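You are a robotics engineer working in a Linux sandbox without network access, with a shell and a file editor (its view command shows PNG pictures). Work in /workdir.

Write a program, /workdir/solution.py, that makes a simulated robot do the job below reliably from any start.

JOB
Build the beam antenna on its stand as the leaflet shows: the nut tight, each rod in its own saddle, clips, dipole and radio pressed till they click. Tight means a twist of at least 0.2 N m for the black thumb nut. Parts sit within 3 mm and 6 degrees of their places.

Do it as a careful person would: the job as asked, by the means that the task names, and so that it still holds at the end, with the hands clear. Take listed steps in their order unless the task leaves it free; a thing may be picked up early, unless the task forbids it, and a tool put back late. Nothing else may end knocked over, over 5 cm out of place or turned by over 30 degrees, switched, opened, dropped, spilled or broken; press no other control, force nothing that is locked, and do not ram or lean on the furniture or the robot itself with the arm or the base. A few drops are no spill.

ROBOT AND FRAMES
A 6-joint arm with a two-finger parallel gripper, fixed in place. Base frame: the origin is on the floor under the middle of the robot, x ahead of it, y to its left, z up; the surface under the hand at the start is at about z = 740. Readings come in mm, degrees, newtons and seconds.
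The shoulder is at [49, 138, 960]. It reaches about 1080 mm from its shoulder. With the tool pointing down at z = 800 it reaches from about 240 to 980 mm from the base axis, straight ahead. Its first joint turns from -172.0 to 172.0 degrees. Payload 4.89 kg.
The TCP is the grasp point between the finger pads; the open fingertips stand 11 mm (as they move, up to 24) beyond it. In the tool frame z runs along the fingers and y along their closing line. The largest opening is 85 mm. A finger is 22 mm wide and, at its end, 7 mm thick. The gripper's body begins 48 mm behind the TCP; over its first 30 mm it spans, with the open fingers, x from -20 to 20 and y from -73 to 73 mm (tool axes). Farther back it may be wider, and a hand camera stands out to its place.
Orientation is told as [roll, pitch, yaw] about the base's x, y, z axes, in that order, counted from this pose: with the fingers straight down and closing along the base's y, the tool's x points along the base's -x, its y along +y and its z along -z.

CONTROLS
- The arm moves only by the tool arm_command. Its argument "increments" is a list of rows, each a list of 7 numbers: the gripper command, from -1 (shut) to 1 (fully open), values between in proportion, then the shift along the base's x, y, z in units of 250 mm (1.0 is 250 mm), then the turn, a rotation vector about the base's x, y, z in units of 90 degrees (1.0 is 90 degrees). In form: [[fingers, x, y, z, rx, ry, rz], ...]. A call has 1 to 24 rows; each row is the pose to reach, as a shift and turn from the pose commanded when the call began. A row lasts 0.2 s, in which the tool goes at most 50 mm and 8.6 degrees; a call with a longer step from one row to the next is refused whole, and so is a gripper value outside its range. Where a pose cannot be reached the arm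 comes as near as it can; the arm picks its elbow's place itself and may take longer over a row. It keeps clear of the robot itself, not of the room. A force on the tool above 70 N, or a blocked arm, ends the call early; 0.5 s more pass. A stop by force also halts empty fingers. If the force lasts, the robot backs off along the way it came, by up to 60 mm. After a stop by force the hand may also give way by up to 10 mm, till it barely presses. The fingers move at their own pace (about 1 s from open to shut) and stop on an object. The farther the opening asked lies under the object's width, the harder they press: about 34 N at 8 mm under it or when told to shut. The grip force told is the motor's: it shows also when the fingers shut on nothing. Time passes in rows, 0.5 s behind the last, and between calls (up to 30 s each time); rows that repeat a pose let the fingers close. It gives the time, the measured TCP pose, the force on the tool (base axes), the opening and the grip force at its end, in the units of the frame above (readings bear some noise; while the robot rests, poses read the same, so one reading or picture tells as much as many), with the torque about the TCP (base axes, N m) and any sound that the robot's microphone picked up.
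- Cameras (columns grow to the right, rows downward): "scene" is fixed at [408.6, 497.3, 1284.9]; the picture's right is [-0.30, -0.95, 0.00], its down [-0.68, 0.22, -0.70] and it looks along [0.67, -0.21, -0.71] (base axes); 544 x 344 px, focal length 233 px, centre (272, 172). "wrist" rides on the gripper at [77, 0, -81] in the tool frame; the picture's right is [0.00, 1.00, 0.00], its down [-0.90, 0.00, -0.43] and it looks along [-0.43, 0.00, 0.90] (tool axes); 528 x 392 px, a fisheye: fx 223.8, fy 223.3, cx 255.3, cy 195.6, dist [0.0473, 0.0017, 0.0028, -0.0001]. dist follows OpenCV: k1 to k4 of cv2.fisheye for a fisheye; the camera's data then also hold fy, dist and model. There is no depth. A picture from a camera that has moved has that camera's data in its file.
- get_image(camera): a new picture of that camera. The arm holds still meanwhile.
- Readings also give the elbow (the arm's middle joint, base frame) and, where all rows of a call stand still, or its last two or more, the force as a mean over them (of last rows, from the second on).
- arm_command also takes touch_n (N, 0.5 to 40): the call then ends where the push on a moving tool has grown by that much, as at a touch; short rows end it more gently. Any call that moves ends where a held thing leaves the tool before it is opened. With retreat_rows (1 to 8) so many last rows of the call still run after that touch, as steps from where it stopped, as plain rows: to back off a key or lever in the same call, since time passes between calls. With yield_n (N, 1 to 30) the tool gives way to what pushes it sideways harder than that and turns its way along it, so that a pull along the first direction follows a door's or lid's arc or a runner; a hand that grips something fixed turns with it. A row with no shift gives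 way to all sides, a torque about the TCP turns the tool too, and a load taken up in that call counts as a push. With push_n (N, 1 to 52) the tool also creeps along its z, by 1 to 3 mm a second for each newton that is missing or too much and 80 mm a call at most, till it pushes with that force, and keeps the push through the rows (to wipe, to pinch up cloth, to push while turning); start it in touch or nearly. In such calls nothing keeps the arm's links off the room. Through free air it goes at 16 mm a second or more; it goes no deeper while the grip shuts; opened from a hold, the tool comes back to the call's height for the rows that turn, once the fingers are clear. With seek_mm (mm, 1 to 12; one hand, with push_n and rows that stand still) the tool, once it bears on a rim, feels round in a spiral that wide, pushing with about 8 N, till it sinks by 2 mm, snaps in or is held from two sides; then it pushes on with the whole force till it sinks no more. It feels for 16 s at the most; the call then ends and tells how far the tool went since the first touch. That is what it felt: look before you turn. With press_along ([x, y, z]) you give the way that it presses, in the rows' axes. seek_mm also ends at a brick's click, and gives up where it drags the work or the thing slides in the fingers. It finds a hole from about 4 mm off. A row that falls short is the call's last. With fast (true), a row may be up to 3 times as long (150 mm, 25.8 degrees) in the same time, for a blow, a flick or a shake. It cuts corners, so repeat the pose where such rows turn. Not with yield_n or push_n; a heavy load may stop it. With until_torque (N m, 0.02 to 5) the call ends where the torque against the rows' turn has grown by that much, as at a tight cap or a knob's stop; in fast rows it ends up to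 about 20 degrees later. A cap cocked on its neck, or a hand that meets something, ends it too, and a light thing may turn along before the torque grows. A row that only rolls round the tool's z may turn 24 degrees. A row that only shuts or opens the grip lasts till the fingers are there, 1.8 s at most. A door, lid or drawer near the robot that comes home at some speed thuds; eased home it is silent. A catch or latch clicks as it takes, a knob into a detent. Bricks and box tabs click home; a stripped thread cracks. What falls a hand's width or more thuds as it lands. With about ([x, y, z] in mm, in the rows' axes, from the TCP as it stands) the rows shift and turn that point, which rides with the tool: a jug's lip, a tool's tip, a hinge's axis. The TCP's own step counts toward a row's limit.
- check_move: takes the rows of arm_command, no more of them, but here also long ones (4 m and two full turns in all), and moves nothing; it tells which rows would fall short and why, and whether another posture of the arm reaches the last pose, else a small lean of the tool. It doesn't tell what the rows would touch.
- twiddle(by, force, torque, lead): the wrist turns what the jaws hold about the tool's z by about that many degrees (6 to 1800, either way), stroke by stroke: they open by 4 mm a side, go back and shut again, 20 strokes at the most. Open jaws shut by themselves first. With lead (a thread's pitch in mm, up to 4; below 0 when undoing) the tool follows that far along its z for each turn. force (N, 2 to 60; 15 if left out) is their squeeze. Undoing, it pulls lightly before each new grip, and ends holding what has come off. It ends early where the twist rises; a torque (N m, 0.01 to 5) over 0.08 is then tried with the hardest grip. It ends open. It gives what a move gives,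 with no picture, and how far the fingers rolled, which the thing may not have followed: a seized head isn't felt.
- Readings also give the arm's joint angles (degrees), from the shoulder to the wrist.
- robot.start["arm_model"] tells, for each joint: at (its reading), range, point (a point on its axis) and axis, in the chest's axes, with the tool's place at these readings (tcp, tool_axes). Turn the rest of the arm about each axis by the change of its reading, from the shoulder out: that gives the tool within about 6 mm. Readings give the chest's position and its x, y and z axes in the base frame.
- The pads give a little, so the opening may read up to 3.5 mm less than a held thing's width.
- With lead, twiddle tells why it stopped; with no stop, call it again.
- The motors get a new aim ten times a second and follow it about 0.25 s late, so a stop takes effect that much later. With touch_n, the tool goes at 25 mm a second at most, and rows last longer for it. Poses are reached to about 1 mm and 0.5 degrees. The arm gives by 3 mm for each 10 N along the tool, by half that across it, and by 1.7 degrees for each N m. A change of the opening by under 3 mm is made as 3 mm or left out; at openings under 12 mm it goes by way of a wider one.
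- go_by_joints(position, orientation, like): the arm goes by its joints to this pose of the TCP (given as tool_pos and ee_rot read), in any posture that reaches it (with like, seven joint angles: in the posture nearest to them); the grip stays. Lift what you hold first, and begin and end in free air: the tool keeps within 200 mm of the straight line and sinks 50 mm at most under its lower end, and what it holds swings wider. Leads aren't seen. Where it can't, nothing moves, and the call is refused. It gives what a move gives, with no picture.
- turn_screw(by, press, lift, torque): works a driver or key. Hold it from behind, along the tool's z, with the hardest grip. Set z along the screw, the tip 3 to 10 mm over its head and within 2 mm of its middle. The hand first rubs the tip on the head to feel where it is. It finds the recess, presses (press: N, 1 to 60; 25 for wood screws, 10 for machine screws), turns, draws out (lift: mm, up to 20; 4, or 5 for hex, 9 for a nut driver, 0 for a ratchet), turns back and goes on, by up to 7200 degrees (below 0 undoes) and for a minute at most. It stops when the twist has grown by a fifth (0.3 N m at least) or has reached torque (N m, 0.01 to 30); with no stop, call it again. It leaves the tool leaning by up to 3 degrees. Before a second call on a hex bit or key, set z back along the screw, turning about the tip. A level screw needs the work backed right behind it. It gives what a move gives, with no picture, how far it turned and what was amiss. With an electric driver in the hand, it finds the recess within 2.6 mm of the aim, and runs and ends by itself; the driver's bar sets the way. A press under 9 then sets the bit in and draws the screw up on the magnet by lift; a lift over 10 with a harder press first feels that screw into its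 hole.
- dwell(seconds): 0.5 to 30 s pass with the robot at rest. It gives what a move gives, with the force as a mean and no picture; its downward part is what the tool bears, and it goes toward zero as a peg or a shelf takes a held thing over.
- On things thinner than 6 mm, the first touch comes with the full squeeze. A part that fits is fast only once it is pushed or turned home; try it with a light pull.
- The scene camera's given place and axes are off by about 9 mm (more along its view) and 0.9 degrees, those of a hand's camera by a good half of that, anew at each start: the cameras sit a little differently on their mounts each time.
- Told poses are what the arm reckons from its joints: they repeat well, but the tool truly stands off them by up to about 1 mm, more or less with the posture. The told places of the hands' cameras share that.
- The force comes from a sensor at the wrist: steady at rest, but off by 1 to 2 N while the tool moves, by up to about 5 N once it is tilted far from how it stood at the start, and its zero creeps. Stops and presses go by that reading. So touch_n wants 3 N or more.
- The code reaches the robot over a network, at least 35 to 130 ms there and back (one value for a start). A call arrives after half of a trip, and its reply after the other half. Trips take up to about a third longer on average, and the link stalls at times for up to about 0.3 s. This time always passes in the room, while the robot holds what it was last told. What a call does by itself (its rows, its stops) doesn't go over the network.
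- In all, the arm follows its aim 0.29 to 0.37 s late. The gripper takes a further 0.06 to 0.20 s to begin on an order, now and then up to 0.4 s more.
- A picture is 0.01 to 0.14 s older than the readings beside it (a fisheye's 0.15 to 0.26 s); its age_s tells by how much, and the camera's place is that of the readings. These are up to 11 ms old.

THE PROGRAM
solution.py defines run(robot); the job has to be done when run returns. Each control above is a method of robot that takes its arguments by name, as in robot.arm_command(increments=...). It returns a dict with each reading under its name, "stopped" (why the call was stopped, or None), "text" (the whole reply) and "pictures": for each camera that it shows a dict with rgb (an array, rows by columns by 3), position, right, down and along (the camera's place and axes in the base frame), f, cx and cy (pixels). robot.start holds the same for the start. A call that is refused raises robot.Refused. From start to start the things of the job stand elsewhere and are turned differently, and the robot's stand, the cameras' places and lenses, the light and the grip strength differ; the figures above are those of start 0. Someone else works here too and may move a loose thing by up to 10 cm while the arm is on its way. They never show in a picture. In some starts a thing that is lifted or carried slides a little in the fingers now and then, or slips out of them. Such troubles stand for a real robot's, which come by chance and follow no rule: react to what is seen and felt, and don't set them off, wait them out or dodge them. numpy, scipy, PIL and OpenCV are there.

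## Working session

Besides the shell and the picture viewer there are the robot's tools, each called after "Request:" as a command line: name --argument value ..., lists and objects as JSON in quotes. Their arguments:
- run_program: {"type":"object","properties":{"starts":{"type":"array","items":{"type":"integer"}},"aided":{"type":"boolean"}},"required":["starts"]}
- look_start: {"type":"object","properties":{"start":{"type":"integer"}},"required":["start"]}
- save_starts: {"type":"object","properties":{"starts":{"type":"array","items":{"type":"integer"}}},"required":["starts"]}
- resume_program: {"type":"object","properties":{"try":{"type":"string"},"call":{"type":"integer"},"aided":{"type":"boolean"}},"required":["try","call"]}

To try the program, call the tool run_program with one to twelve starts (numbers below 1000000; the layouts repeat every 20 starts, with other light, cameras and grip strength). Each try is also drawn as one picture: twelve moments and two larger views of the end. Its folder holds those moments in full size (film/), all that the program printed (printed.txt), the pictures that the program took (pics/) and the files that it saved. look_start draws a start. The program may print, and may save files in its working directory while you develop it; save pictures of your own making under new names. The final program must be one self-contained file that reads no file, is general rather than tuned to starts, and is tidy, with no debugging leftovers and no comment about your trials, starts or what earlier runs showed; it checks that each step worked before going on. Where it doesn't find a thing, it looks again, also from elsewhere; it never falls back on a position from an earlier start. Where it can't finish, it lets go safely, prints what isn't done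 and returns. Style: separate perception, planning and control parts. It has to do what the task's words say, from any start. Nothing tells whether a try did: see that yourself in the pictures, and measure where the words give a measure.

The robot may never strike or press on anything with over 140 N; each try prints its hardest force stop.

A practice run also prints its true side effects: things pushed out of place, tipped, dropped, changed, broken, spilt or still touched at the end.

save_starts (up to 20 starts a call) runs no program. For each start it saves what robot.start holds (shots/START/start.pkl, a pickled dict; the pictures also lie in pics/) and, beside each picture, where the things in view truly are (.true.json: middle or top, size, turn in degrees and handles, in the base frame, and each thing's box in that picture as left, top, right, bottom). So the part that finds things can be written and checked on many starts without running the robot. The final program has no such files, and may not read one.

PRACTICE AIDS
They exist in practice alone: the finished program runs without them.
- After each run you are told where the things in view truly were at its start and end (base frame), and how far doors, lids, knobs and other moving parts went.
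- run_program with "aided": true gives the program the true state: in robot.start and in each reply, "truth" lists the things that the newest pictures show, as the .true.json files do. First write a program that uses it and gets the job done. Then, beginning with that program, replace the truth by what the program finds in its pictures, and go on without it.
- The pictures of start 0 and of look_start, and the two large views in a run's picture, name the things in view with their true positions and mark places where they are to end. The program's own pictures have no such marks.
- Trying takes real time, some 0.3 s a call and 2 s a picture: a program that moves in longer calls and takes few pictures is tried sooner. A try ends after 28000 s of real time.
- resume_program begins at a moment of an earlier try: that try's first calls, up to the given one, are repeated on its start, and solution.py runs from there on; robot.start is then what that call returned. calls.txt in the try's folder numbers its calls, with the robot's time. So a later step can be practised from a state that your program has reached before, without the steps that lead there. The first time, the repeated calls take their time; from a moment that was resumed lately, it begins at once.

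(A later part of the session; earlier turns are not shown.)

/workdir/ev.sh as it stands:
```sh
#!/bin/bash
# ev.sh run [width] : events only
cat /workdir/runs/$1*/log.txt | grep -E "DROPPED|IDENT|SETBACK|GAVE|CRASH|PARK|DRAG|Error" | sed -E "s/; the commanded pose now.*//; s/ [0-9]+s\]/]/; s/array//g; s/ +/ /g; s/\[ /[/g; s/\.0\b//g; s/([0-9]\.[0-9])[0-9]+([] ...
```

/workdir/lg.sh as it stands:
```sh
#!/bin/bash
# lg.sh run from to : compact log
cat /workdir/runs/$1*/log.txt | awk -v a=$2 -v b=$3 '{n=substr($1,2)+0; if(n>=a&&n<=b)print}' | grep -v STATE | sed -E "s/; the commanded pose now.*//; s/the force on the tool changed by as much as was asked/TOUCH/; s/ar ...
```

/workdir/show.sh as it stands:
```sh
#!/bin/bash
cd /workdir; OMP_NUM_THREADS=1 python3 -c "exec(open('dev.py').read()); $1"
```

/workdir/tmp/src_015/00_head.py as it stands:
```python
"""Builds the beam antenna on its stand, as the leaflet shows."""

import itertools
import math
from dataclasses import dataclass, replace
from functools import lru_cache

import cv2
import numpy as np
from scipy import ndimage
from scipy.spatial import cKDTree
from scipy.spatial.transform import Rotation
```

```bash
cd /workdir; for r in 120 122 123 126 131; do echo == $r; ./ev.sh 023_start$r 150 | grep -v PARK; done; grep -n -B9 "slid too far" runs/023_start120/log.txt | grep -E "way|held|sighted|refit|SETB|MOUNT" | cut -c1-170
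```

```text
== 120
[30 v12] SETBACK the clip isn't between the fingers
[65 v19] SETBACK the boom isn't where it was seen
[106 v37] IDENT boom True [34] [915. 341. 795.] (([811.5 304.9 762.3]) ([0. -0. 1.])) 0.92/951 TRUTH [([811 306 755] -81 0)]
[116 v41] IDENT boom True [38] [812. 305. 762.] (([811.4 304.8 762.4]) ([-0. 0. 1.])) 0.96/889 TRUTH [([811 306 755] -81 0)]
[332 v74] SETBACK the clip has slid too far in the fingers
[347 v77] SETBACK the clip has slid too far in the fingers
[362 v80] SETBACK the clip has slid too far in the fingers
== 122
[169 v27] SETBACK stopped in row 5: the held thing left the tool
[191 v36] IDENT yellow rod True [33] [820. 236. 763.] (([823.0 233.2 747.6]) ([-0. 0. 1.])) 0.94/612 TRUTH [([822 233 746] -165 90)]
== 123
[335 v60] SETBACK the arm didn't get where it was sent
== 126
[63 v17] SETBACK the clip isn't between the fingers
== 131
[26 v11] SETBACK the nut didn't come up
[44 v18] IDENT nut True [15] [693. 219. 762.] (([694.2 219.4 747.7]) ([0. 0. 1.])) 1.00/200 TRUTH [([695 220 747] -67 0)]
[285 v53] SETBACK stopped in row 4: the held thing left the tool
[307 v62] IDENT clip True [59] [543. 245. 760.] (([544.1 244.7 747.2 ]) ([0. 0. 1.])) 1.00/192 TRUTH [([545 246 747] -145 0)]
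[347 v69] SETBACK stopped in row 7: the held thing left the tool
[369 v78] IDENT clip True [75] [549. 509. 760.] (([549.0 509.4 747.0]) ([0. 0. 1.])) 0.94/173 TRUTH [([550 511 747] 28 0)]
387-[327 v73 55s] refit True [530.27 393.29 739.95  26.49   0.  ] was [530.49 393.36 740.    27.55   0.  ] 1.00/63
392-[332 v74 55s] held [  0.65  -0.3    2.38  -0.03 -10.27   0.12] 0.85/39
393-[332 v74 56s] sighted [0.28 0.26 0.04] -0.02 0.97/71
394:[332 v74 56s] SETBACK the clip has slid too far in the fingers
406-[342 v76 56s] refit True [530.12 393.42 739.92  26.33   0.  ] was [530.27 393.29 739.95  26.49   0.  ] 1.00/64
411-[347 v77 56s] held [-0.3  -0.25  3.12  0.03 -6.82  0.01] 0.93/42
412-[347 v77 56s] sighted [0.32 0.29 0.05] 0.0 0.96/73
413:[347 v77 56s] SETBACK the clip has slid too far in the fingers
425-[357 v79 56s] refit True [530.07 393.22 739.89  26.23   0.  ] was [530.12 393.42 739.92  26.33   0.  ] 1.00/64
430-[362 v80 56s] held [  0.17  -0.09   2.98  -0.02 -10.     0.03] 0.85/48
431-[362 v80 57s] sighted [0.32 0.42 0.09] 0.0 0.99/70
432:[362 v80 57s] SETBACK the clip has slid too far in the fingers
```

```bash
cd /workdir && ./lg.sh 023_start120 22 31 170; echo ...; ./lg.sh 023_start120 60 66 170; echo ...;  ./lg.sh 023_start120 324 340 150 | cut -c1-140;  ./lg.sh 023_start120 366 380 170 | grep -E "held|way|refit|sighted|gap"; echo; ./lg.sh 023_start123 333 336 200; echo; ./lg.sh 023_start131 23 28 170; echo; ./lg.sh 023_start126 59 64 170
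```

```text
[22 v11] found boom [811.63 303.67 740.11 98.74 0. ]
[22 v11] found nut [591.52 400.58 740.02 0. 0. ]
[22 v11] found red rod [634.06 71.71 759.92 127.52 0. ]
[22 v11] found yellow rod [568.3 157.48 760.01 127.52 0. ]
[22 v11] found green rod [656.16 43.16 759.86 127.53 0. ]
[22 v11] found blue rod [590.31 128.82 760.01 127.56 0. ]
[22 v11] found purple rod [612.27 100.36 760.04 127.61 0. ]
[22 v11] found clip [512.71 276.56 740.07 88.03 0. ]
[22 v11] found clip [550.11 533.44 740.02 111.42 0. ]
[22 v11] found clip [568.71 476.25 740.08 109.34 0. ]
[22 v11] found clip [636.96 564.21 740.05 66.94 0. ]
[22 v11] found clip [510.95 463.32 740. 106.92 0. ]
[22 v11] found dipole [676.84 291.68 740.48 73.18 0. ]
[22 v11] found radio [922.87 113.01 757.28 0. 0. ]
[22 v11] PARK clip [636.96 564.21 740.05 66.94 0. ]
[22 v11] way (0, 0, 8) 0 open 32.0 back 50.0 [636.96 564.21 769.18 66.94 0. ] > [530.49 393.36 769.13 21.94 0. ]
[23 v11] 1 [440.1 219.7 1050.2 0.1 0.22] F [0.5 -0.1 0.1] T [0.01 0.05 0.01] w 32.4 t 50.9
[24 v11] 20 [636.5 564.6 819.6 66.9 0. ] F [-0.5 0.1 1.2] T [-0.03 -0.09 0. ] w 32.4 t 55.6
[25 v11] 2 [636.4 564.5 819.7 66.9 0. ] F [-0.6 0.1 1.1] T [-0.02 -0.1 0. ] w 32.4 t 56.8
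[26 v12] refit True [636.47 564.51 740.03 68.05 0. ] was [636.96 564.21 740.05 66.94 0. ] 1.00/64
[27 v12] 14 {touch_n: 5.0} [636.5 564.5 769.3 68. 0. ] F [-0.2 0. 0.4] T [-0.01 -0.03 0.01] w 32.4 t 60.4
[28 v12] 1 [636.5 564.5 769.3 68. 0. ] F [0. 0. 0.7] T [-0.01 -0.01 0.01] w 6.8 t 61.6
[29 v12] 1 [636.5 564.5 769.2 68. 0. ] F [-0.1 0. 0.3] T [-0.01 -0.01 0.01] w 32.0 t 63.0
[30 v12] 6 [637.2 563.5 819.4 67.1 0.1] F [-0.1 0.2 -0.3] T [-0.04 -0.03 -0.01] w 32.0 t 64.9
[30 v12] SETBACK the clip isnt between the fingers
[30 v12] SURVEY
[31 v12] 19 [636.7 474.2 1049.5 -0.1 0.2] F [-0.3 0.5 0.8] T [-0.07 -0.04 0. ] w 32.0 t 69.4
...
[60 v18] 6 [754.1 121.3 818.5 -62.2 0.14] F [0. -0.3 -0.5] T [0.04 -0.01 -0.02] w 41.6 t 119.1
[60 v18] MOUNT boom [811.63 303.67 740.11 98.74 0. ]
[60 v18] way (0, 0, 9) 0 open 36.0 back 50.0 [811.63 303.67 767.02 -81.26 0. ] > [670.49 389.36 821.92 89.88 0. ]
[61 v18] 1 [754.1 121.3 818.5 -62.2 0.14] F [0.2 -0.4 -0.4] T [0.05 0.01 -0.02] w 36.4 t 120.3
[62 v18] 10 [811.2 304.3 816.7 -80.9 0.2] F [-0.1 -0.1 0.4] T [0.02 -0.03 0. ] w 36.4 t 123.0
[63 v19] refit False [811.63 303.67 740.11 98.74 0. ] was [811.63 303.67 740.11 98.74 0. ] 0.60/269
[64 v19] 1 [811.2 304.3 816.7 -80.9 0.2] F [-0.1 -0.2 0.6] T [0.03 -0.03 0. ] w 36.4 t 124.1
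[65 v19] 3 [811.2 304.3 816.7 -80.9 0.2] F [-0.1 -0.2 0.6] T [0.03 -0.02 0. ] w 36.4 t 125.4
[65 v19] SETBACK the boom isnt where it was seen
[65 v19] SURVEY
[66 v19] 20 [812.2 213.6 1050.1 -0.1 0.1] F [0.1 0.4 -0.1] T [-0.08 0.02 0. ] w 36.4 t 130.1
...
[324 v72] seated clip True [0.14 0.15 0. 0. 0. 0.47] 1.00/51
[324 v72] MOUNT clip [530.49 393.36 740. 27.55 0. ]
[324 v72] way (0, 0, 8) 0 open 32.0 back 50.0 [530.49 393.36 769.13 27.55 0. ] > [670.42 292.99 847.31 89.86 0. ]
[325 v72] 1 [669.9 346.9 896.8 89.8 0.14] F [-0.3 0.6 0.1] T [-0.07 -0.04 0. ] w 32.0 t 680.8
[326 v72] 15 [530.6 393.5 819.8 27.5 0.2] F [0.2 1. 0.6] T [-0.14 0.04 0.01] w 32.0 t 684.5
[327 v73] refit True [530.27 393.29 739.95 26.49 0. ] was [530.49 393.36 740. 27.55 0. ] 1.00/63
[328 v73] 14 {touch_n: 5.0} [530.5 393.7 769.7 26.5 0.32] F [-0.1 1.2 0.6] T [-0.18 -0.01 0.02] w 32.0 t 688.1
[329 v73] 1 [530.7 393.7 768.6 26.5 0.32] F [-0.4 0.6 1.3] T [-0.09 -0.07 0.02] w 16.0 t 689.6
[330 v73] 4 {touch_n: 12} [530.3 393.5 784.9 26.5 0.32] F [-0.3 0.2 0.4] T [-0.03 -0.04 0. ] w 16.0 t 691.1
[331 v73] 16 [670.5 293.5 865.7 89.6 0.1] F [-0.4 1. 0.3] T [-0.14 -0.05 0.01] w 16.0 t 695.0
[332 v74] held [0.65 -0.3 2.38 -0.03 -10.27 0.12] 0.85/39
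[332 v74] sighted [0.28 0.26 0.04] -0.02 0.97/71
[332 v74] SETBACK the clip has slid too far in the fingers
[333 v74] 1 [670.4 293.5 865.7 89.6 0.1] F [-0.3 1.3 0.4] T [-0.19 -0.03 0.01] w 16.0 t 696.1
[334 v74] 16 [534.2 395.9 786. 26.48 10.5 ] F [-0.1 1.1 1. ] T [-0.14 -0.06 0.03] w 16.0 t 700.1
[335 v75] held [-0.64 0.11 -2.4 0.03 10.98 -0.04] 1.00/28
[336 v75] 4 [529.9 393.2 780.7 26.6 0.51] F [-0.1 1. 1.3] T [-0.14 -0.02 0.02] w 16.0 t 701.7
[337 v75] 8 {touch_n: 3} [530.1 393.3 768.8 26.6 0.51] F [0. 0.9 1.2] T [-0.12 0. 0.02] w 16.0 t 704.0 stopped in row 8: TOUCH
[338 v75] 1 [530.1 393.2 768.8 26.5 0.72] F [0. 0.9 1.3] T [-0.13 0. 0.02] w 22.3 t 705.3
[339 v75] 6 [529.3 393.3 818.7 26.6 0.72] F [-0.5 1. 0.6] T [-0.15 -0.08 0. ] w 22.3 t 707.2
[339 v75] MOUNT clip [530.27 393.29 739.95 26.49 0. ]
[339 v75] way (0, 0, 8) 0 open 32.0 back 50.0 [530.27 393.29 769.08 26.49 0. ] > [670.42 292.99 847.31 89.86 0. ]
[340 v75] 1 [529.3 393.3 818.7 26.6 0.72] F [-0.2 0.9 0.9] T [-0.13 -0.04 0. ] w 31.7 t 708.4
[369 v81] way (0, 0, 8) 0 open 32.0 back 50.0 [530.07 393.22 769.02 26.23 0. ] > [670.42 292.99 847.31 89.86 0. ]
[372 v82] refit True [529.64 392.68 739.84 25.09 0. ] was [530.07 393.22 739.89 26.23 0. ] 1.00/57
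[377 v83] held [0.65 -0.06 0.06 -0. 0. 0.08] 0.76/39
[377 v83] sighted [0.32 0.24 0.02] -0.02 0.97/72
[379 v83] gap 1.21
[379 v83] gap 1.21
[379 v83] gap 1.23

[333 v60] 5 {push_n: 1.5} [622. 386.7 873. 28.82 2.35] F [0.7 -4.8 2.9] T [-0.31 -0.06 0. ] w 19.6 t 657.7 heard: pop
[334 v60] 1 [621.9 386.7 873. 28.82 2.35] F [-0.2 0.8 -0.4] T [-0.12 0. -0.01] w 27.6 t 659.4 heard: snap
[335 v60] 6 [622. 388.7 922.6 28.82 2.35] F [-0.1 0.6 -0.7] T [-0.09 -0.01 -0.06] w 27.6 t 661.2
[335 v60] SETBACK the arm didnt get where it was sent
[336 v60] 9 [571.1 384.9 939.8 0.3 0.5] F [0.6 0.9 -1.1] T [-0.13 0.09 -0.02] w 27.6 t 663.7

[23 v11] refit True [695.04 220.31 740.24 0. 0. ] was [694.77 220.03 740.27 0. 0. ] 1.00/64
[24 v11] 14 {touch_n: 5.0} [695.2 220.3 768.4 0.1 0.22] F [0.7 0.4 0.2] T [-0.03 0.12 0. ] w 44.0 t 50.7
[25 v11] 1 [695.2 220.3 768.4 0.1 0.4] F [0. -0.2 0.1] T [0.05 0.01 -0.01] w 26.0 t 52.8
[26 v11] 4 {touch_n: 12} [695. 220.2 784.7 0.1 0.3] F [0.3 -0.1 -0.6] T [0.03 0.05 -0.02] w 18.5 t 54.5 stopped in row 4: the held thing left the tool; the commanded pose
[26 v11] SETBACK the nut didnt come up
[27 v11] 1 [695. 220.2 784.6 0.1 0.3] F [0.4 0.3 -0.2] T [-0.02 0.05 -0.02] w 18.5 t 55.3
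[27 v11] HUNT nut [695. 220.2]
[28 v11] 11 [694.5 129.9 1049.9 0.2 0.14] F [0. 0.2 0.4] T [0.01 0.02 0.01] w 18.5 t 58.2

[59 v17] refit True [673.91 494.38 740. -71.61 0. ] was [674.28 494.07 740.05 -71.57 0. ] 1.00/66
[60 v17] 14 {touch_n: 5.0} [673.4 494. 769.1 108.4 0.32] F [0.2 1.4 0.8] T [-0.19 0.04 0. ] w 32.4 t 121.5
[61 v17] 1 [673.4 494. 769.2 108.4 0.32] F [0.3 1.5 0.3] T [-0.19 0.06 0. ] w 5.1 t 122.8
[62 v17] 1 [673.4 494. 769.2 108.4 0.32] F [0.1 1.3 0.9] T [-0.18 0.02 0. ] w 32.0 t 124.6
[63 v17] 6 [674.3 493.9 819. 108.4 0.32] F [0.8 1.3 0.4] T [-0.18 0.13 0. ] w 32.0 t 126.5
[63 v17] SETBACK the clip isnt between the fingers
[63 v17] SURVEY
[64 v17] 20 [674.4 414.9 1049.7 13.6 0.14] F [-0.1 1.1 0.4] T [-0.17 0. -0.01] w 32.0 t 131.3
```

```bash
cd /workdir && ./show.sh "show('023_start120',(74,77,80,83),box=(195,200,315,300),scale=3.5)"
```

```text
(no output)
```

View /workdir/tmp/a.png

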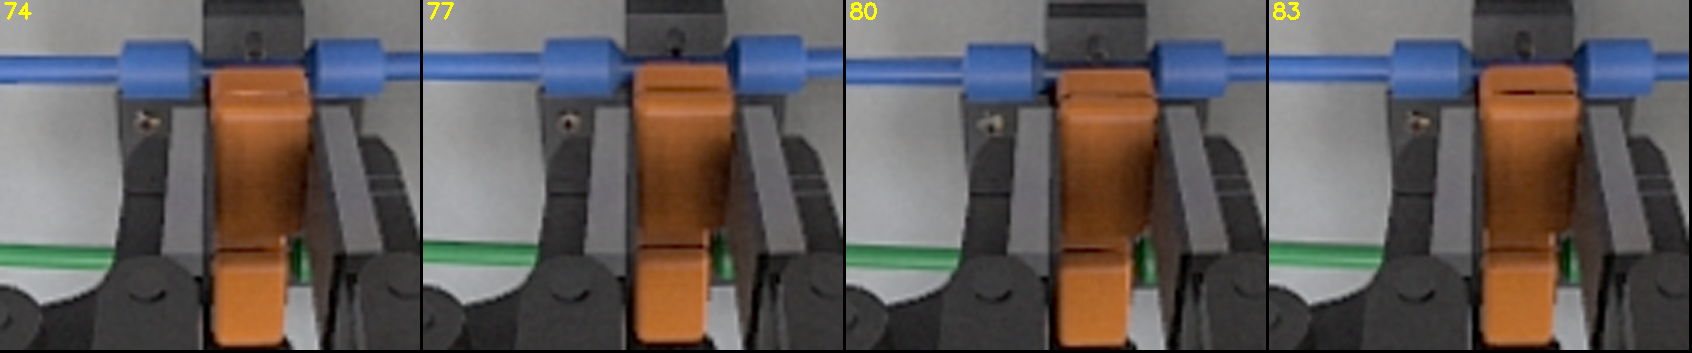

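```bash
cd /workdir; ls; wc -l src/*.py; cat build.sh; cat src/00_head.py src/10_geometry.py
```

```text
build.sh
dev.py
ev.sh
hooks.py
lg.sh
lib0.py
mont.py
pics
res.sh
runs
shots
show.sh
solution.py
src
start0
tmp
    14 src/00_head.py
   214 src/10_geometry.py
   108 src/20_shapes.py
   247 src/30_camera.py
   150 src/40_finder.py
    50 src/42_calibrate.py
   165 src/43_tumbled.py
   232 src/44_scene.py
    90 src/50_reach.py
    82 src/51_grips.py
   240 src/52_planner.py
   106 src/60_arm.py
   109 src/62_survey.py
   144 src/64_hand.py
   219 src/70_job.py
  2170 total
#!/bin/bash
# build.sh [devfile...] : concatenates src into solution.py; dev files are appended
cd /workdir; cat src/[0-9]*.py > solution.py
if [ $# -gt 0 ]; then cat hooks.py "$@" >> solution.py; fi
python3 -c "import ast;ast.parse(open('solution.py').read())" && wc -l solution.py
"""Builds the beam antenna on its stand, as the leaflet shows."""

import itertools
import math
from collections import Counter
from dataclasses import dataclass, replace
from functools import cached_property, lru_cache

import cv2
import numpy as np
from scipy import ndimage
from scipy.spatial import cKDTree
from scipy.spatial.transform import Rotation

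# ----------------------------------------------------------------------------
# Geometry: rigid poses are 4x4 matrices; lengths in mm, angles in degrees.
# ----------------------------------------------------------------------------

UP = np.array([0.0, 0.0, 1.0])


def turn(x=0.0, y=0.0, z=0.0):
    """The pose that turns by the rotation vector (x, y, z)."""
    pose = np.eye(4)
    pose[:3, :3] = cv2.Rodrigues(np.radians([x, y, z]))[0]
    return pose


def shift(x=0.0, y=0.0, z=0.0):
    pose = np.eye(4)
    pose[:3, 3] = x, y, z
    return pose


def twist(step):
    """The pose of a 6-vector: a shift, then a rotation vector."""
    return shift(*step[:3]) @ turn(*step[3:])


def untwist(pose):
    return np.r_[pose[:3, 3], Rotation.from_matrix(pose[:3, :3]).as_rotvec(degrees=True)]


def inverse(pose):
    result = np.eye(4)
    result[:3, :3] = pose[:3, :3].T
    result[:3, 3] = -pose[:3, :3].T @ pose[:3, 3]
    return result


def apply(pose, points):
    return np.asarray(points, float) @ pose[:3, :3].T + pose[:3, 3]


def upright(x, y, z, yaw=0.0):
    return shift(x, y, z) @ turn(z=yaw)


def raised(pose, height):
    return shift(z=height) @ pose


def yaw_of(pose):
    return math.degrees(math.atan2(pose[1, 0], pose[0, 0]))


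def wrap(angle, period=360.0):
    return (angle + period / 2) % period - period / 2


def unit(vectors):
    vectors = np.asarray(vectors, float)
    return vectors / np.maximum(np.linalg.norm(vectors, axis=-1, keepdims=True), 1e-9)


def distance(a, b):
    return float(np.linalg.norm(a[:3, 3] - b[:3, 3]))


def angle_between(a, b):
    return math.degrees(math.acos(np.clip(np.dot(unit(a), unit(b)), -1.0, 1.0)))


def lean_of(pose):
    """How far a part is from standing upright."""
    return angle_between(pose[:3, 2], UP)


class Solid:
    """A prism along its own z with a rounded rectangle for its section.

    `look` names the colour by which its outline is found in pictures;
    without one it only hides things and stands in the way.
    """

    def __init__(self, pose, half, radius=0.0, look=None):
        self.pose, self.half = pose, np.asarray(half, float)
        self.radius, self.look = radius, look

    def moved(self, pose):
        return Solid(pose @ self.pose, self.half, self.radius, self.look)

    def gap(self, points):
        """Signed distance of points from the surface."""
        local = np.abs((points - self.pose[:3, 3]) @ self.pose[:3, :3]) - self.half
        flat = local[..., :2] + self.radius
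        side = (np.linalg.norm(np.maximum(flat, 0), axis=-1)
                + np.minimum(flat.max(-1), 0) - self.radius)
        cap = local[..., 2]
        return (np.hypot(np.maximum(side, 0), np.maximum(cap, 0))
                + np.minimum(np.maximum(side, cap), 0))

    def blocks(self, eye, points, grow=0.0):
        """Which of the sight lines from eye to points pass through it."""
        start = (eye - self.pose[:3, 3]) @ self.pose[:3, :3]
        way = (points - eye) @ self.pose[:3, :3]
        way = np.where(np.abs(way) < 1e-9, 1e-9, way)
        half = self.half + grow
        if half.min() <= 0:
            return np.zeros(len(points), bool)
        one, other = (-half - start) / way, (half - start) / way
        enter = np.maximum(np.minimum(one, other).max(1), 0.0)
        leave = np.minimum(np.maximum(one, other).min(1), 1.0)
        if self.radius > 0:
            reach = np.linalg.norm(self.half[:2] - self.radius) + self.radius + grow
            a = (way[:, :2] ** 2).sum(1)
            b = way[:, :2] @ start[:2]
            root = b * b - a * (start[:2] @ start[:2] - reach ** 2)
            span = np.sqrt(np.maximum(root, 0))
            enter, leave = np.maximum(enter, (-b - span) / a), np.minimum(leave, (-b + span) / a)
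        return enter < leave

    def section(self, step):
        """Points round the section, with their outward normals."""
        core = self.half[:2] - self.radius
        points, normals = [], []
        for quarter, signs in enumerate(((1, 1), (-1, 1), (-1, -1), (1, -1))):
            normal = np.array([(1, 0), (0, 1), (-1, 0), (0, -1)][quarter], float)
            along = np.array([-normal[1], normal[0]])
            length = abs(along @ core)
            for share in spaced(2 * length, step):
                points.append(normal * self.half[:2] + along * length * (2 * share - 1))
                normals.append(normal)
            for share in spaced(self.radius * math.pi / 2, step):
                angle = (quarter + share) * math.pi / 2
                normals.append(np.array([math.cos(angle), math.sin(angle)]))
                points.append(core * signs + self.radius * normals[-1])
        return np.reshape(points, (-1, 2)), np.reshape(normals, (-1, 2))

    def skin(self, step):
        """Points spread over the surface."""
        ring = self.section(step)[0]
        corner = self.half[:2] - 0.3 * self.radius
        ring = np.vstack([ring, corner * [(1, 1), (-1, 1), (-1, -1), (1, -1)]])
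        levels = np.linspace(-self.half[2], self.half[2], 2 + int(2 * self.half[2] / step))
        points = [np.c_[ring, np.full(len(ring), z)] for z in levels]
        for scale in spaced(self.half[:2].min(), step):
            points += [np.c_[ring * scale, np.full(len(ring), z)] for z in levels[[0, -1]]]
        return apply(self.pose, np.vstack(points))

    def contour(self, eye, step):
        """Its outline as seen from eye: points, tangents and outward directions."""
        eye = (eye - self.pose[:3, 3]) @ self.pose[:3, :3]
        ring, normals = self.section(step)
        facing = ((eye[:2] - ring) * normals).sum(1) > 0
        points, tangents, outs = [], [], []
        for cap in (1, -1):
            on = facing != (cap * eye[2] > self.half[2])
            zero = np.zeros(on.sum())
            points.append(np.c_[ring[on], zero + cap * self.half[2]])
            tangents.append(np.c_[-normals[on, 1], normals[on, 0], zero])
            outs.append(np.c_[normals[on], zero + cap])
        levels = self.half[2] * (2 * spaced(2 * self.half[2], step) - 1)
        for signs in np.array(((1, 1), (-1, 1), (-1, -1), (1, -1))):
            centre = (self.half[:2] - self.radius) * signs
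            sight = eye[:2] - centre
            spread = math.acos(min(self.radius / max(np.linalg.norm(sight), 1e-9), 1.0))
            for angle in math.atan2(sight[1], sight[0]) + np.array([-spread, spread]):
                normal = np.array([math.cos(angle), math.sin(angle)])
                if spread > 0 and (normal * signs > 0).all():
                    foot = np.tile(centre + self.radius * normal, (len(levels), 1))
                    points.append(np.c_[foot, levels])
                    tangents.append(np.tile(UP, (len(levels), 1)))
                    outs.append(np.tile(np.r_[normal, 0.0], (len(levels), 1)))
        axes = self.pose[:3, :3].T
        return apply(self.pose, np.vstack(points)), np.vstack(tangents) @ axes, np.vstack(outs) @ axes


def spaced(length, step):
    """Shares of a length that stand about a step apart."""
    count = int(round(length / step))
    return (np.arange(count) + 0.5) / max(count, 1)


def block(x, y, z, radius=0.0, look=None):
    """A box from its ranges along x, y and z."""
    low, high = np.sort([x, y, z], axis=1).T
    return Solid(shift(*(low + high) / 2), (high - low) / 2, radius, look)


def post(x, y, z, radius, look=None):
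    """An upright cylinder at (x, y) over the range z."""
    return block((x - radius, x + radius), (y - radius, y + radius), z, radius, look)


def bar(y, z, radius, look=None):
    """A cylinder that lies along y, over the range y, at height z."""
    return post(0, 0, y, radius, look).moved(shift(z=z) @ turn(x=-90))


def placed(solids, pose):
    return [solid.moved(pose) for solid in solids]


@lru_cache(maxsize=None)
def surface_points(solids):
    return np.vstack([np.empty((0, 3)), *(solid.skin(3.0) for solid in solids)])


def points_of(things):
    """Points all over some things, each given as (solids, pose)."""
    return np.vstack([apply(pose, surface_points(tuple(solids))) for solids, pose in things])


def lowest(solids, pose):
    return min(solid.pose[2, 3] - np.abs(solid.pose[2, :3]) @ solid.half for solid in placed(solids, pose))
```

```bash
cd /workdir; cat src/44_scene.py
```

```text
# ----------------------------------------------------------------------------
# Perception: what is known about the bench.
# ----------------------------------------------------------------------------

@dataclass(eq=False)
class Part:
    kind: Kind
    seat: np.ndarray         # its place on the boom
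    pose: np.ndarray = None  # None while its place isn't known
    mounted: bool = False    # it sits on its seat,
    fast: bool = False       # and is pressed or screwed home
    tumbled: bool = False    # it may have come to lie in any way
    lost_at: np.ndarray = None

    def lose(self, last_pose, tumbled=True):
        self.pose, self.mounted, self.fast = None, False, False
        self.lost_at, self.tumbled = last_pose[:2, 3], tumbled


def lookalikes(kind, pose):
    """The poses in which a part looks just the same."""
    period = kind.period or 30
    return [pose @ turn(z=yaw) for yaw in np.arange(0, 360, period)]


class Bench:
    """A map of where the bench has been seen bare."""

    CELL = 4.0
    RADIUS = 700.0

    def __init__(self, middle):
        self.corner = middle - self.RADIUS
        self.bare, self.used = np.zeros((2, *[1 + int(2 * self.RADIUS / self.CELL)] * 2), bool)
        self._room = self._open = self._bounds = None

    def add(self, overviews, things):
        votes = np.array([Plan(view, self.corner + self.RADIUS, self.RADIUS, self.CELL).bare() for view in overviews])
        self.bare |= np.nansum(votes, axis=0) > 0.6 * np.maximum(np.isfinite(votes).sum(0), 1)
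        self.used[self._cells(points_of(things))] = True
        patches = ndimage.label(ndimage.binary_opening(self.bare, iterations=3))[0]
        bench = patches == np.argmax(np.bincount(patches.ravel())[1:]) + 1
        self._room = ndimage.distance_transform_edt(bench) * self.CELL
        spread = ndimage.distance_transform_edt(~bench & ~self.used) * self.CELL < 80
        self._open = ndimage.distance_transform_edt(spread) * self.CELL >= 80
        self._bounds = self.area().min(0) + 20, self.area().max(0) - 20

    def _cells(self, points):
        cells = np.clip(np.rint((points[..., :2] - self.corner) / self.CELL).astype(int), 0, len(self.bare) - 1)
        return cells[..., 1], cells[..., 0]

    def room(self, points):
        """How far points are from anything but bare bench."""
        return self._room[self._cells(points)]

    def spots(self):
        """Places with bare bench all round them."""
        return self.corner + 4 * self.CELL * np.argwhere(self._room[::4, ::4] > 35)[:, ::-1]

    def area(self):
        """Places all over the bench."""
        return self.corner + self.CELL * np.argwhere(self._open)[:, ::-1]

    def under(self, points):
        """Which points have the bench under them, with no more than small things on it."""
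        return self._open[self._cells(points)]

    def open_at(self, solids):
        """Whether solids keep clear of big things that stand on the bench and lean back, like the leaflet."""
        points = np.vstack([solid.skin(40) for solid in solids])
        feet = points[:, :2] - np.outer(points[:, 2] - BENCH_Z, (0.36, 0))
        return self.under(np.clip(feet, *self._bounds)).all()


class Scene:
    """The stand, the parts and what else stands on the bench."""

    def __init__(self):
        self.stand = None
        self.parts = [Part(kind, seat) for kind, seat in SEATS]
        self.boom = self.parts[0]
        self.fixtures = {}
        self.mirages = []        # (kind, pose) of things that were seen, but weren't there
        self.bench = None

    def goal(self, part):
        """Where a part is to end."""
        base = self.boom.pose if self.boom.mounted else self.stand @ shift(z=HEAD_Z)
        return base @ part.seat

    def things(self, without=()):
        """(solids, pose) of all that is known to stand about."""
        return ([(STAND.solids, self.stand), *self.fixtures.values()]
                + [(part.kind.solids, part.pose) for part in self.parts
                   if part.pose is not None and part not in without])

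    def screens(self, without, point, radius=120.0):
        """The solids round a point that may hide a part there."""
        solids = [solid for shape, pose in self.things(without) for solid in placed(shape, pose)]
        return [solid for solid in solids if solid.gap(point) < radius]

    def missing(self):
        return [part for part in self.parts if part.pose is None]

    def _vacant(self, kind, pose):
        """Whether no known thing, and nothing mistaken before, takes up this place."""
        core = apply(pose, kind.solids[0].pose[:3, 3])
        taken = [(STAND.solids, self.stand)] + [(p.kind.solids, p.pose) for p in self.parts if p.pose is not None]
        return (all(solid.gap(core) > 5 for shape, at in taken for solid in placed(shape, at))
                and all(other is not kind or distance(pose, at) > 10 for other, at in self.mirages))

    def mislaid(self):
        """The parts whose places aren't known, but which should stand upright."""
        return [part for part in self.missing() if not part.tumbled]

    def unclipped(self):
        """The rods that lie in their saddles with no clip on them yet."""
        clips = [part.seat[0, 3] for part in self.parts if part.kind is CLIP and part.mounted]
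        return [part for part in self.parts
                if part.kind in RODS.values() and part.mounted and part.seat[0, 3] not in clips]

    def suspects(self, stains, part):
        """Places where a lost part's colour shows, the nearest to where it was lost first."""
        return sorted(clusters(stained(stains, self.bench.area()), 30 + 2 * size_of(part.kind)),
                      key=lambda point: np.linalg.norm(point[:2] - part.lost_at))

    def landed(self, views, part):
        """Whether close views show that a lost part has come down on its own seat; if so, notes that."""
        seated = raised(self.goal(part), NUT_START if part.kind is NUT else 0.0)
        fit = refine_pose(views, part.kind.solids, seated, freedom_of(part.kind, LEVEL),
                          self.screens((), seated[:3, 3], 300))
        if fit.good(min(part.kind.proof, 0.72), 40) and near(fit.pose, raised(seated, 1.0), 3.5, 5.0):
            part.pose, part.mounted = seated, True
            part.fast = part is self.boom or part.kind in RODS.values()
        return part.mounted

    def identify(self, views, kind, point):
        """The pose in which close views show a lost part near a point; else None."""
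        fit = fit_tumbled(views, kind, point, self.things(), self.screens((), point, 300))
        return fit.pose if fit.good(kind.proof - 0.1, 40) else None

    def search(self, views, overviews):
        """Looks in these views for the mislaid parts."""
        kinds = dict.fromkeys(part.kind for part in self.mislaid())
        for kind in sorted(kinds, key=lambda kind: kind in (NUT, DIPOLE)):
            for view in views:
                wanted = [part for part in self.mislaid() if part.kind is kind]
                for part, pose in zip(wanted, self._sightings(view, kind, overviews) if wanted else ()):
                    part.pose = pose
        self._note_fixtures()

    def _sightings(self, view, kind, overviews):
        """Poses at which a view shows a thing of this kind, and the other overviews agree."""
        fits = []
        for fit in find(view, kind, view.tool[:2, 3], 360, count=10 if kind in (CLIP, NUT) else 3):
            if fit.good(kind.proof - 0.15) and self._vacant(kind, fit.pose):
                screens = self.screens((), fit.pose[:3, 3])
                witnesses = [other for other in overviews if other is view or (
                    unit(other.eye - fit.pose[:3, 3])[2] > 0.65 and seen_share(other, kind, fit.pose, screens) > 0.7)]
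                if len(witnesses) > 1:
                    fits.append(refine_pose(witnesses, kind.solids, fit.pose, freedom_of(kind, LYING), screens))
        for fit in sorted(fits, key=lambda fit: -fit.share):
            if fit.good(kind.proof - 0.1) and self._vacant(kind, fit.pose):
                yield fit.pose

    def _note_fixtures(self):
        """The rod rest and the radio's holder are known by the parts that lie on them."""
        rods = [part.pose for part in self.parts if part.kind in RODS.values() and part.pose is not None
                and not part.mounted and part.pose[2, 3] > BENCH_Z + ROD_REST_Z - 4]
        if len(rods) == len(RODS):
            middle = np.mean([pose[:2, 3] for pose in rods], axis=0)
            self.fixtures["rest"] = ROD_REST, upright(*middle, BENCH_Z, yaw_of(rods[0]))
        radio = self.parts[-1]
        if radio.pose is not None and not radio.mounted and radio.pose[2, 3] > BENCH_Z + HOLDER_Z - 3:
            self.fixtures["holder"] = HOLDER, upright(*radio.pose[:2, 3], BENCH_Z)

    def refit(self, views, part):
        """Makes sure that a loose part lies about where it was, unless it is hidden; notes its exact place."""
        screens = self.screens([part], part.pose[:3, 3])
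        views = [view for view in views if seen_share(view, part.kind, part.pose, screens) > 0.35]
        if not views:
            return True
        fit = fit_lying(views, part.kind, part.pose, screens)
        if not fit.good(0.6) or max(colour_share(view, part.kind, fit.pose, screens) for view in views) < 0.5:
            return False
        part.pose = fit.pose
        return True

    def seated(self, views, part):
        """Whether the views show a part on its seat."""
        goal = self.goal(part)
        fit = refine_pose(views, part.kind.solids, part.pose, freedom_of(part.kind, SEATED),
                          self.screens([part], goal[:3, 3], 250))
        return fit.good() and np.linalg.norm((fit.pose - goal)[:2, 3]) < 2.5

    def refit_boom(self, views):
        """The boom has some play on the stand: notes how it is turned."""
        screens = self.screens([self.boom], self.boom.pose[:3, 3], 250)
        fit = refine_pose(views, BOOM.solids, self.boom.pose, (0.5, 0.5, 0.1, 0, 0, 2), screens)
        if fit.good():
            self.boom.pose = fit.pose

    def sighted_goal(self, view, part, goal, held):
        """A goal as a view from right above it shows it, which takes out the arm's own errors."""
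        screens = placed(part.kind.solids, view.tool @ held)
        if part is self.boom:
            solids, base = STAND.solids, self.stand
        else:
            solids, base = BOOM.solids, self.boom.pose
            screens += self.screens([part, self.boom], goal[:3, 3], 250)
        fit = refine_pose([view], solids, base, (1, 1, 0.3, 0, 0, 0.3), screens)
        return fit.pose @ inverse(base) @ goal if fit.good() else goal


SEATED = np.array([1.5, 1.5, 0.5, 0.0, 0.0, 2.0])
SNUG = np.array([1.5, 0.3, 0.5, 0.2, 0.3, 0.5])
SLID = np.array([6.0, 0.4, 4.0, 0.3, 12.0, 0.5])


def fit_held(view, kind, held):
    """Fits a part between the fingers; held and the fit's pose are in the tool frame."""
    pads = shift(z=finger_length(view.opening) - 6)
    shape = inverse(pads) @ held
    solids, start = placed(kind.solids, shape), view.tool @ pads
    fit = refine_pose([view], solids, start, SNUG)
    if not fit.good(0.8):
        moved = search_pose([view], solids, start, (7, 0, 5, 0, 12, 0))
        slid = refine_pose([view], solids, moved, SLID, anchor=start)
        fit = slid if slid.share > fit.share + 0.1 else fit
    return Fit(inverse(view.tool) @ fit.pose @ shape, fit.share, fit.count)
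```

```bash
cd /workdir; cat src/70_job.py
```

```text
# ----------------------------------------------------------------------------
# Control: the job.
# ----------------------------------------------------------------------------

@dataclass(frozen=True)
class Joint:
    """How a part goes on to its seat; the heights are over the seat."""
    meets: float             # here it first meets the stud, pegs or hole
    entered: float           # below this, they have entered
    snap_top: float = 0.0    # for a part that clicks home: the height of its top


JOINTS = {BOOM: Joint(24.0, 3.0), NUT: Joint(8.0, 6.4), CLIP: Joint(7.0, 3.8, 13.0),
          DIPOLE: Joint(7.0, 4.0, DIPOLE_Z), RADIO: Joint(9.0, 5.5, 42.0),
          **{rod: Joint(12.0, 3.0) for rod in RODS.values()}}
NUT_PITCH = 1.0
NUT_STROKES = 60
NUT_TORQUE = 0.35
SETBACKS = 8                 # so many are borne with at each stage of the job


class Builder:
    """Puts the parts together in the leaflet's order."""

    def __init__(self, robot):
        self.arm = Arm(robot, Mount())
        self.scene = Scene()
        self.planner = Planner(self.arm.reach, self.scene)
        self.hand = Hand(self.arm, self.scene, self.planner)
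        self.surveyor = Surveyor(self.arm, self.scene, self.hand)

    def build(self):
        setbacks = Counter()
        while SETBACKS not in setbacks.values():
            try:
                self.hand.empty()
                self._work()
                break
            except Setback as setback:
                print(f"Setback: {setback}.")
                setbacks[sum(part.fast for part in self.scene.parts)] += 1
        self._stand_clear()
        undone = [part.kind.name for part in self.scene.parts if not part.fast]
        print("Not done: " + ", ".join(undone) + "." if undone else "The antenna is built.")

    def _work(self):
        """Does whatever is still to be done."""
        scene = self.scene
        if scene.unclipped() and any(part.tumbled for part in scene.missing()):
            self._inspect(scene.unclipped())
        if scene.mislaid():
            self.surveyor.survey()
        for part in scene.missing():
            self.surveyor.hunt(part)
        for part in self.planner.shut_in():
            self._park(part)
        for part in scene.parts:
            if part.pose is None:
                raise Setback(f"the {part.kind.name} isn't to be seen")
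            if not part.mounted:
                self._mount(part)
            if not part.fast:
                self._tighten(part) if part.kind is NUT else self._push_home(part)
        self._inspect(scene.parts[1:])

    def _stand_clear(self):
        try:
            self.hand.empty()
            self.arm.travel(raised(self.arm.aim, max(OVERVIEW_Z - self.arm.aim[2, 3], 0)))
        except Setback as setback:
            print(f"Setback: {setback}.")

    def _inspect(self, parts):
        """Makes sure from above that parts sit on their seats."""
        views = self.surveyor.antenna_views()
        astray = [part for part in parts if not self.scene.seated(views, part)]
        for part in astray:
            part.lose(part.pose)
        if astray:
            raise Setback(f"the {astray[0].kind.name} isn't on its seat")

    def _park(self, part):
        """Moves a part to a free place, turning it towards upright; tells whether there was a way."""
        way = self.planner.parking(part)
        if way:
            self.hand.pick(part, way, refuge=way.goal)
            self.hand.set_down()
        return bool(way)

    def _way_to_seat(self, part):
        """Plans how a part gets to its seat; one that is shut in or has tumbled is first moved."""
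        planner = self.planner
        for _ in range(8):
            way = planner.mounting(part, 0) or planner.mounting(part, 60 if part.kind is RADIO else 15)
            if not way and self._park(part):
                continue
            way = way or planner.mounting(part, 60)
            drag = None if way else planner.dragging(part)
            if not drag:
                return way
            self.hand.drag(part, drag)
            self.surveyor.hunt(part)
            if part.pose is None:
                raise Setback(f"the {part.kind.name} isn't to be seen")
        return None

    def _mount(self, part):
        """Brings a part to its seat and, if it is one that clicks, presses it home."""
        hand, joint = self.hand, JOINTS[part.kind]
        way = self._way_to_seat(part)
        if way is None:
            part.lose(part.pose)
            raise Setback(f"the {part.kind.name} can't be brought to its seat")
        hand.pick(part, way)
        clicks = self.arm.clicks
        if not any(self._lower(way.goal, joint) for _ in range(3)):
            raise Setback(f"the {part.kind.name} doesn't go on to its seat")
        rests = way.goal
        if part.kind is NUT:
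            rests = raised(way.goal, hand.gap(way.goal))
            self.arm.press(4, rows=4)
            self.arm.follow(self.arm.rolling(NUT_STROKE), until_torque=0.1)
        elif joint.snap_top:
            self._press((18, 25, 31), clicks, self.arm.pose[2, 3] - hand.gap(way.goal) - 2.5)
        part.mounted = True
        part.fast = self.arm.clicks > clicks if joint.snap_top else part.kind is not NUT
        hand.let_go(rests)
        self._check(part)

    def _check(self, part):
        """Makes sure by a picture, or else by more of them, that a part sits on its seat."""
        view = self.arm.look()
        if not self.scene.seated([view], part):
            self._inspect([part])
        elif part.kind in (BOOM, NUT):
            self.scene.refit_boom([view])

    def _lower(self, goal, joint):
        """Lines the held part up and lowers it; tells whether its stud, pegs or pin have entered."""
        arm, hand = self.arm, self.hand
        hand.go(hand.tool_for(raised(goal, joint.meets + 12)))
        view = hand.look_at_held()
        goal = self.scene.sighted_goal(view, hand.part, goal, hand.held)
        tool = hand.tool_for(goal)
        if not self.planner.can_let_go(hand.clutter(), hand.part.kind, tool, hand.width):
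            raise Setback(f"the {hand.part.kind.name} has slid too far in the fingers")
        arm.travel(raised(tool, joint.meets + 3), pace=5)
        touched = arm.feel(raised(tool, -3), force=4, pace=2)
        if touched and hand.grips() and hand.gap(goal) > joint.entered and hand.part.kind not in RODS.values():
            arm.press(8, seek_mm=3)
            arm.follow([shift(*(arm.aim - tool)[:3, 3]) @ tool] * 3)
        if not hand.grips():
            raise Setback(f"the {hand.part.kind.name} slipped out")
        return touched and hand.gap(goal) <= joint.entered

    def _press(self, forces, clicks, floor):
        """Presses harder and harder till a click is heard, or the hand has sunk to a floor."""
        arm = self.arm
        for force in forces:
            if arm.clicks > clicks or arm.pose[2, 3] < floor:
                break
            arm.press(force, rows=8)
        arm.press(1.5, rows=5)

    def _push_home(self, part):
        """Presses a part that hasn't clicked yet with the tips of the shut fingers."""
        arm, joint = self.arm, JOINTS[part.kind]
        tool = self.planner.pushing(part, joint.snap_top)
        if tool is None:
            raise Setback(f"the {part.kind.name} can't be pressed")
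        arm.set_opening(0.0)
        self.hand.go(raised(tool, joint.meets + 6))
        clicks = arm.clicks
        arm.feel(raised(tool, -2), force=4, pace=2)
        self._press((25, 36, 46), clicks, tool[2, 3] - 2.5)
        home = arm.clicks > clicks or abs(arm.pose[2, 3] - tool[2, 3]) < 1.0
        arm.travel(raised(tool, 30), pace=15)
        arm.set_opening(FULL_OPENING / 2)
        self._check(part)
        if not home:
            raise Setback(f"the {part.kind.name} doesn't click")
        part.fast = True

    def _tighten(self, nut):
        """Runs the nut down in short strokes with a light grip, then tightens it."""
        arm, seat = self.arm, self.scene.goal(nut)
        width = PINCHES[NUT][0].width
        start = self.planner.nut_grip(seat, NUT_STROKE / 2)
        height = (nut.pose - seat)[2, 3]
        lead = NUT_PITCH * NUT_STROKE / 360
        arm.set_opening(width + 6)
        self.hand.go(raised(start, height + 22))
        idle = arm.force
        if arm.feel(raised(start, height)):
            raise Setback("the fingers don't get round the nut")
        for _ in range(NUT_STROKES):
            resists = "torque" in arm.stop
            back = [arm.aim, *arm.rolling(wrap(heading(arm.aim) - heading(start))), raised(start, height)]
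            arm.follow(back + back[-1:], [width + 6] * len(back) + [width - 5])
            if resists:
                arm.twiddle(by=NUT_STROKE, lead=NUT_PITCH, force=25, torque=NUT_TORQUE)
                nut.fast = "torque" in arm.stop
                if nut.fast:
                    break
            else:
                arm.follow(arm.rolling(NUT_STROKE, lead), until_torque=0.08)
                start = shift(*np.clip(0.05 * (arm.force - idle)[:2], -0.3, 0.3)) @ start
            height = max(height - lead, 0.0)
            nut.pose = raised(seat, height)
        arm.set_opening(width + 6)
        arm.travel(backed(arm.aim, 12), backed(arm.aim, Planner.LOOK_BACK), pace=15)
        if not nut.fast:
            raise Setback("the nut doesn't get tight")
        nut.pose = seat
        self._check(nut)


def run(robot):
    Builder(robot).build()
```

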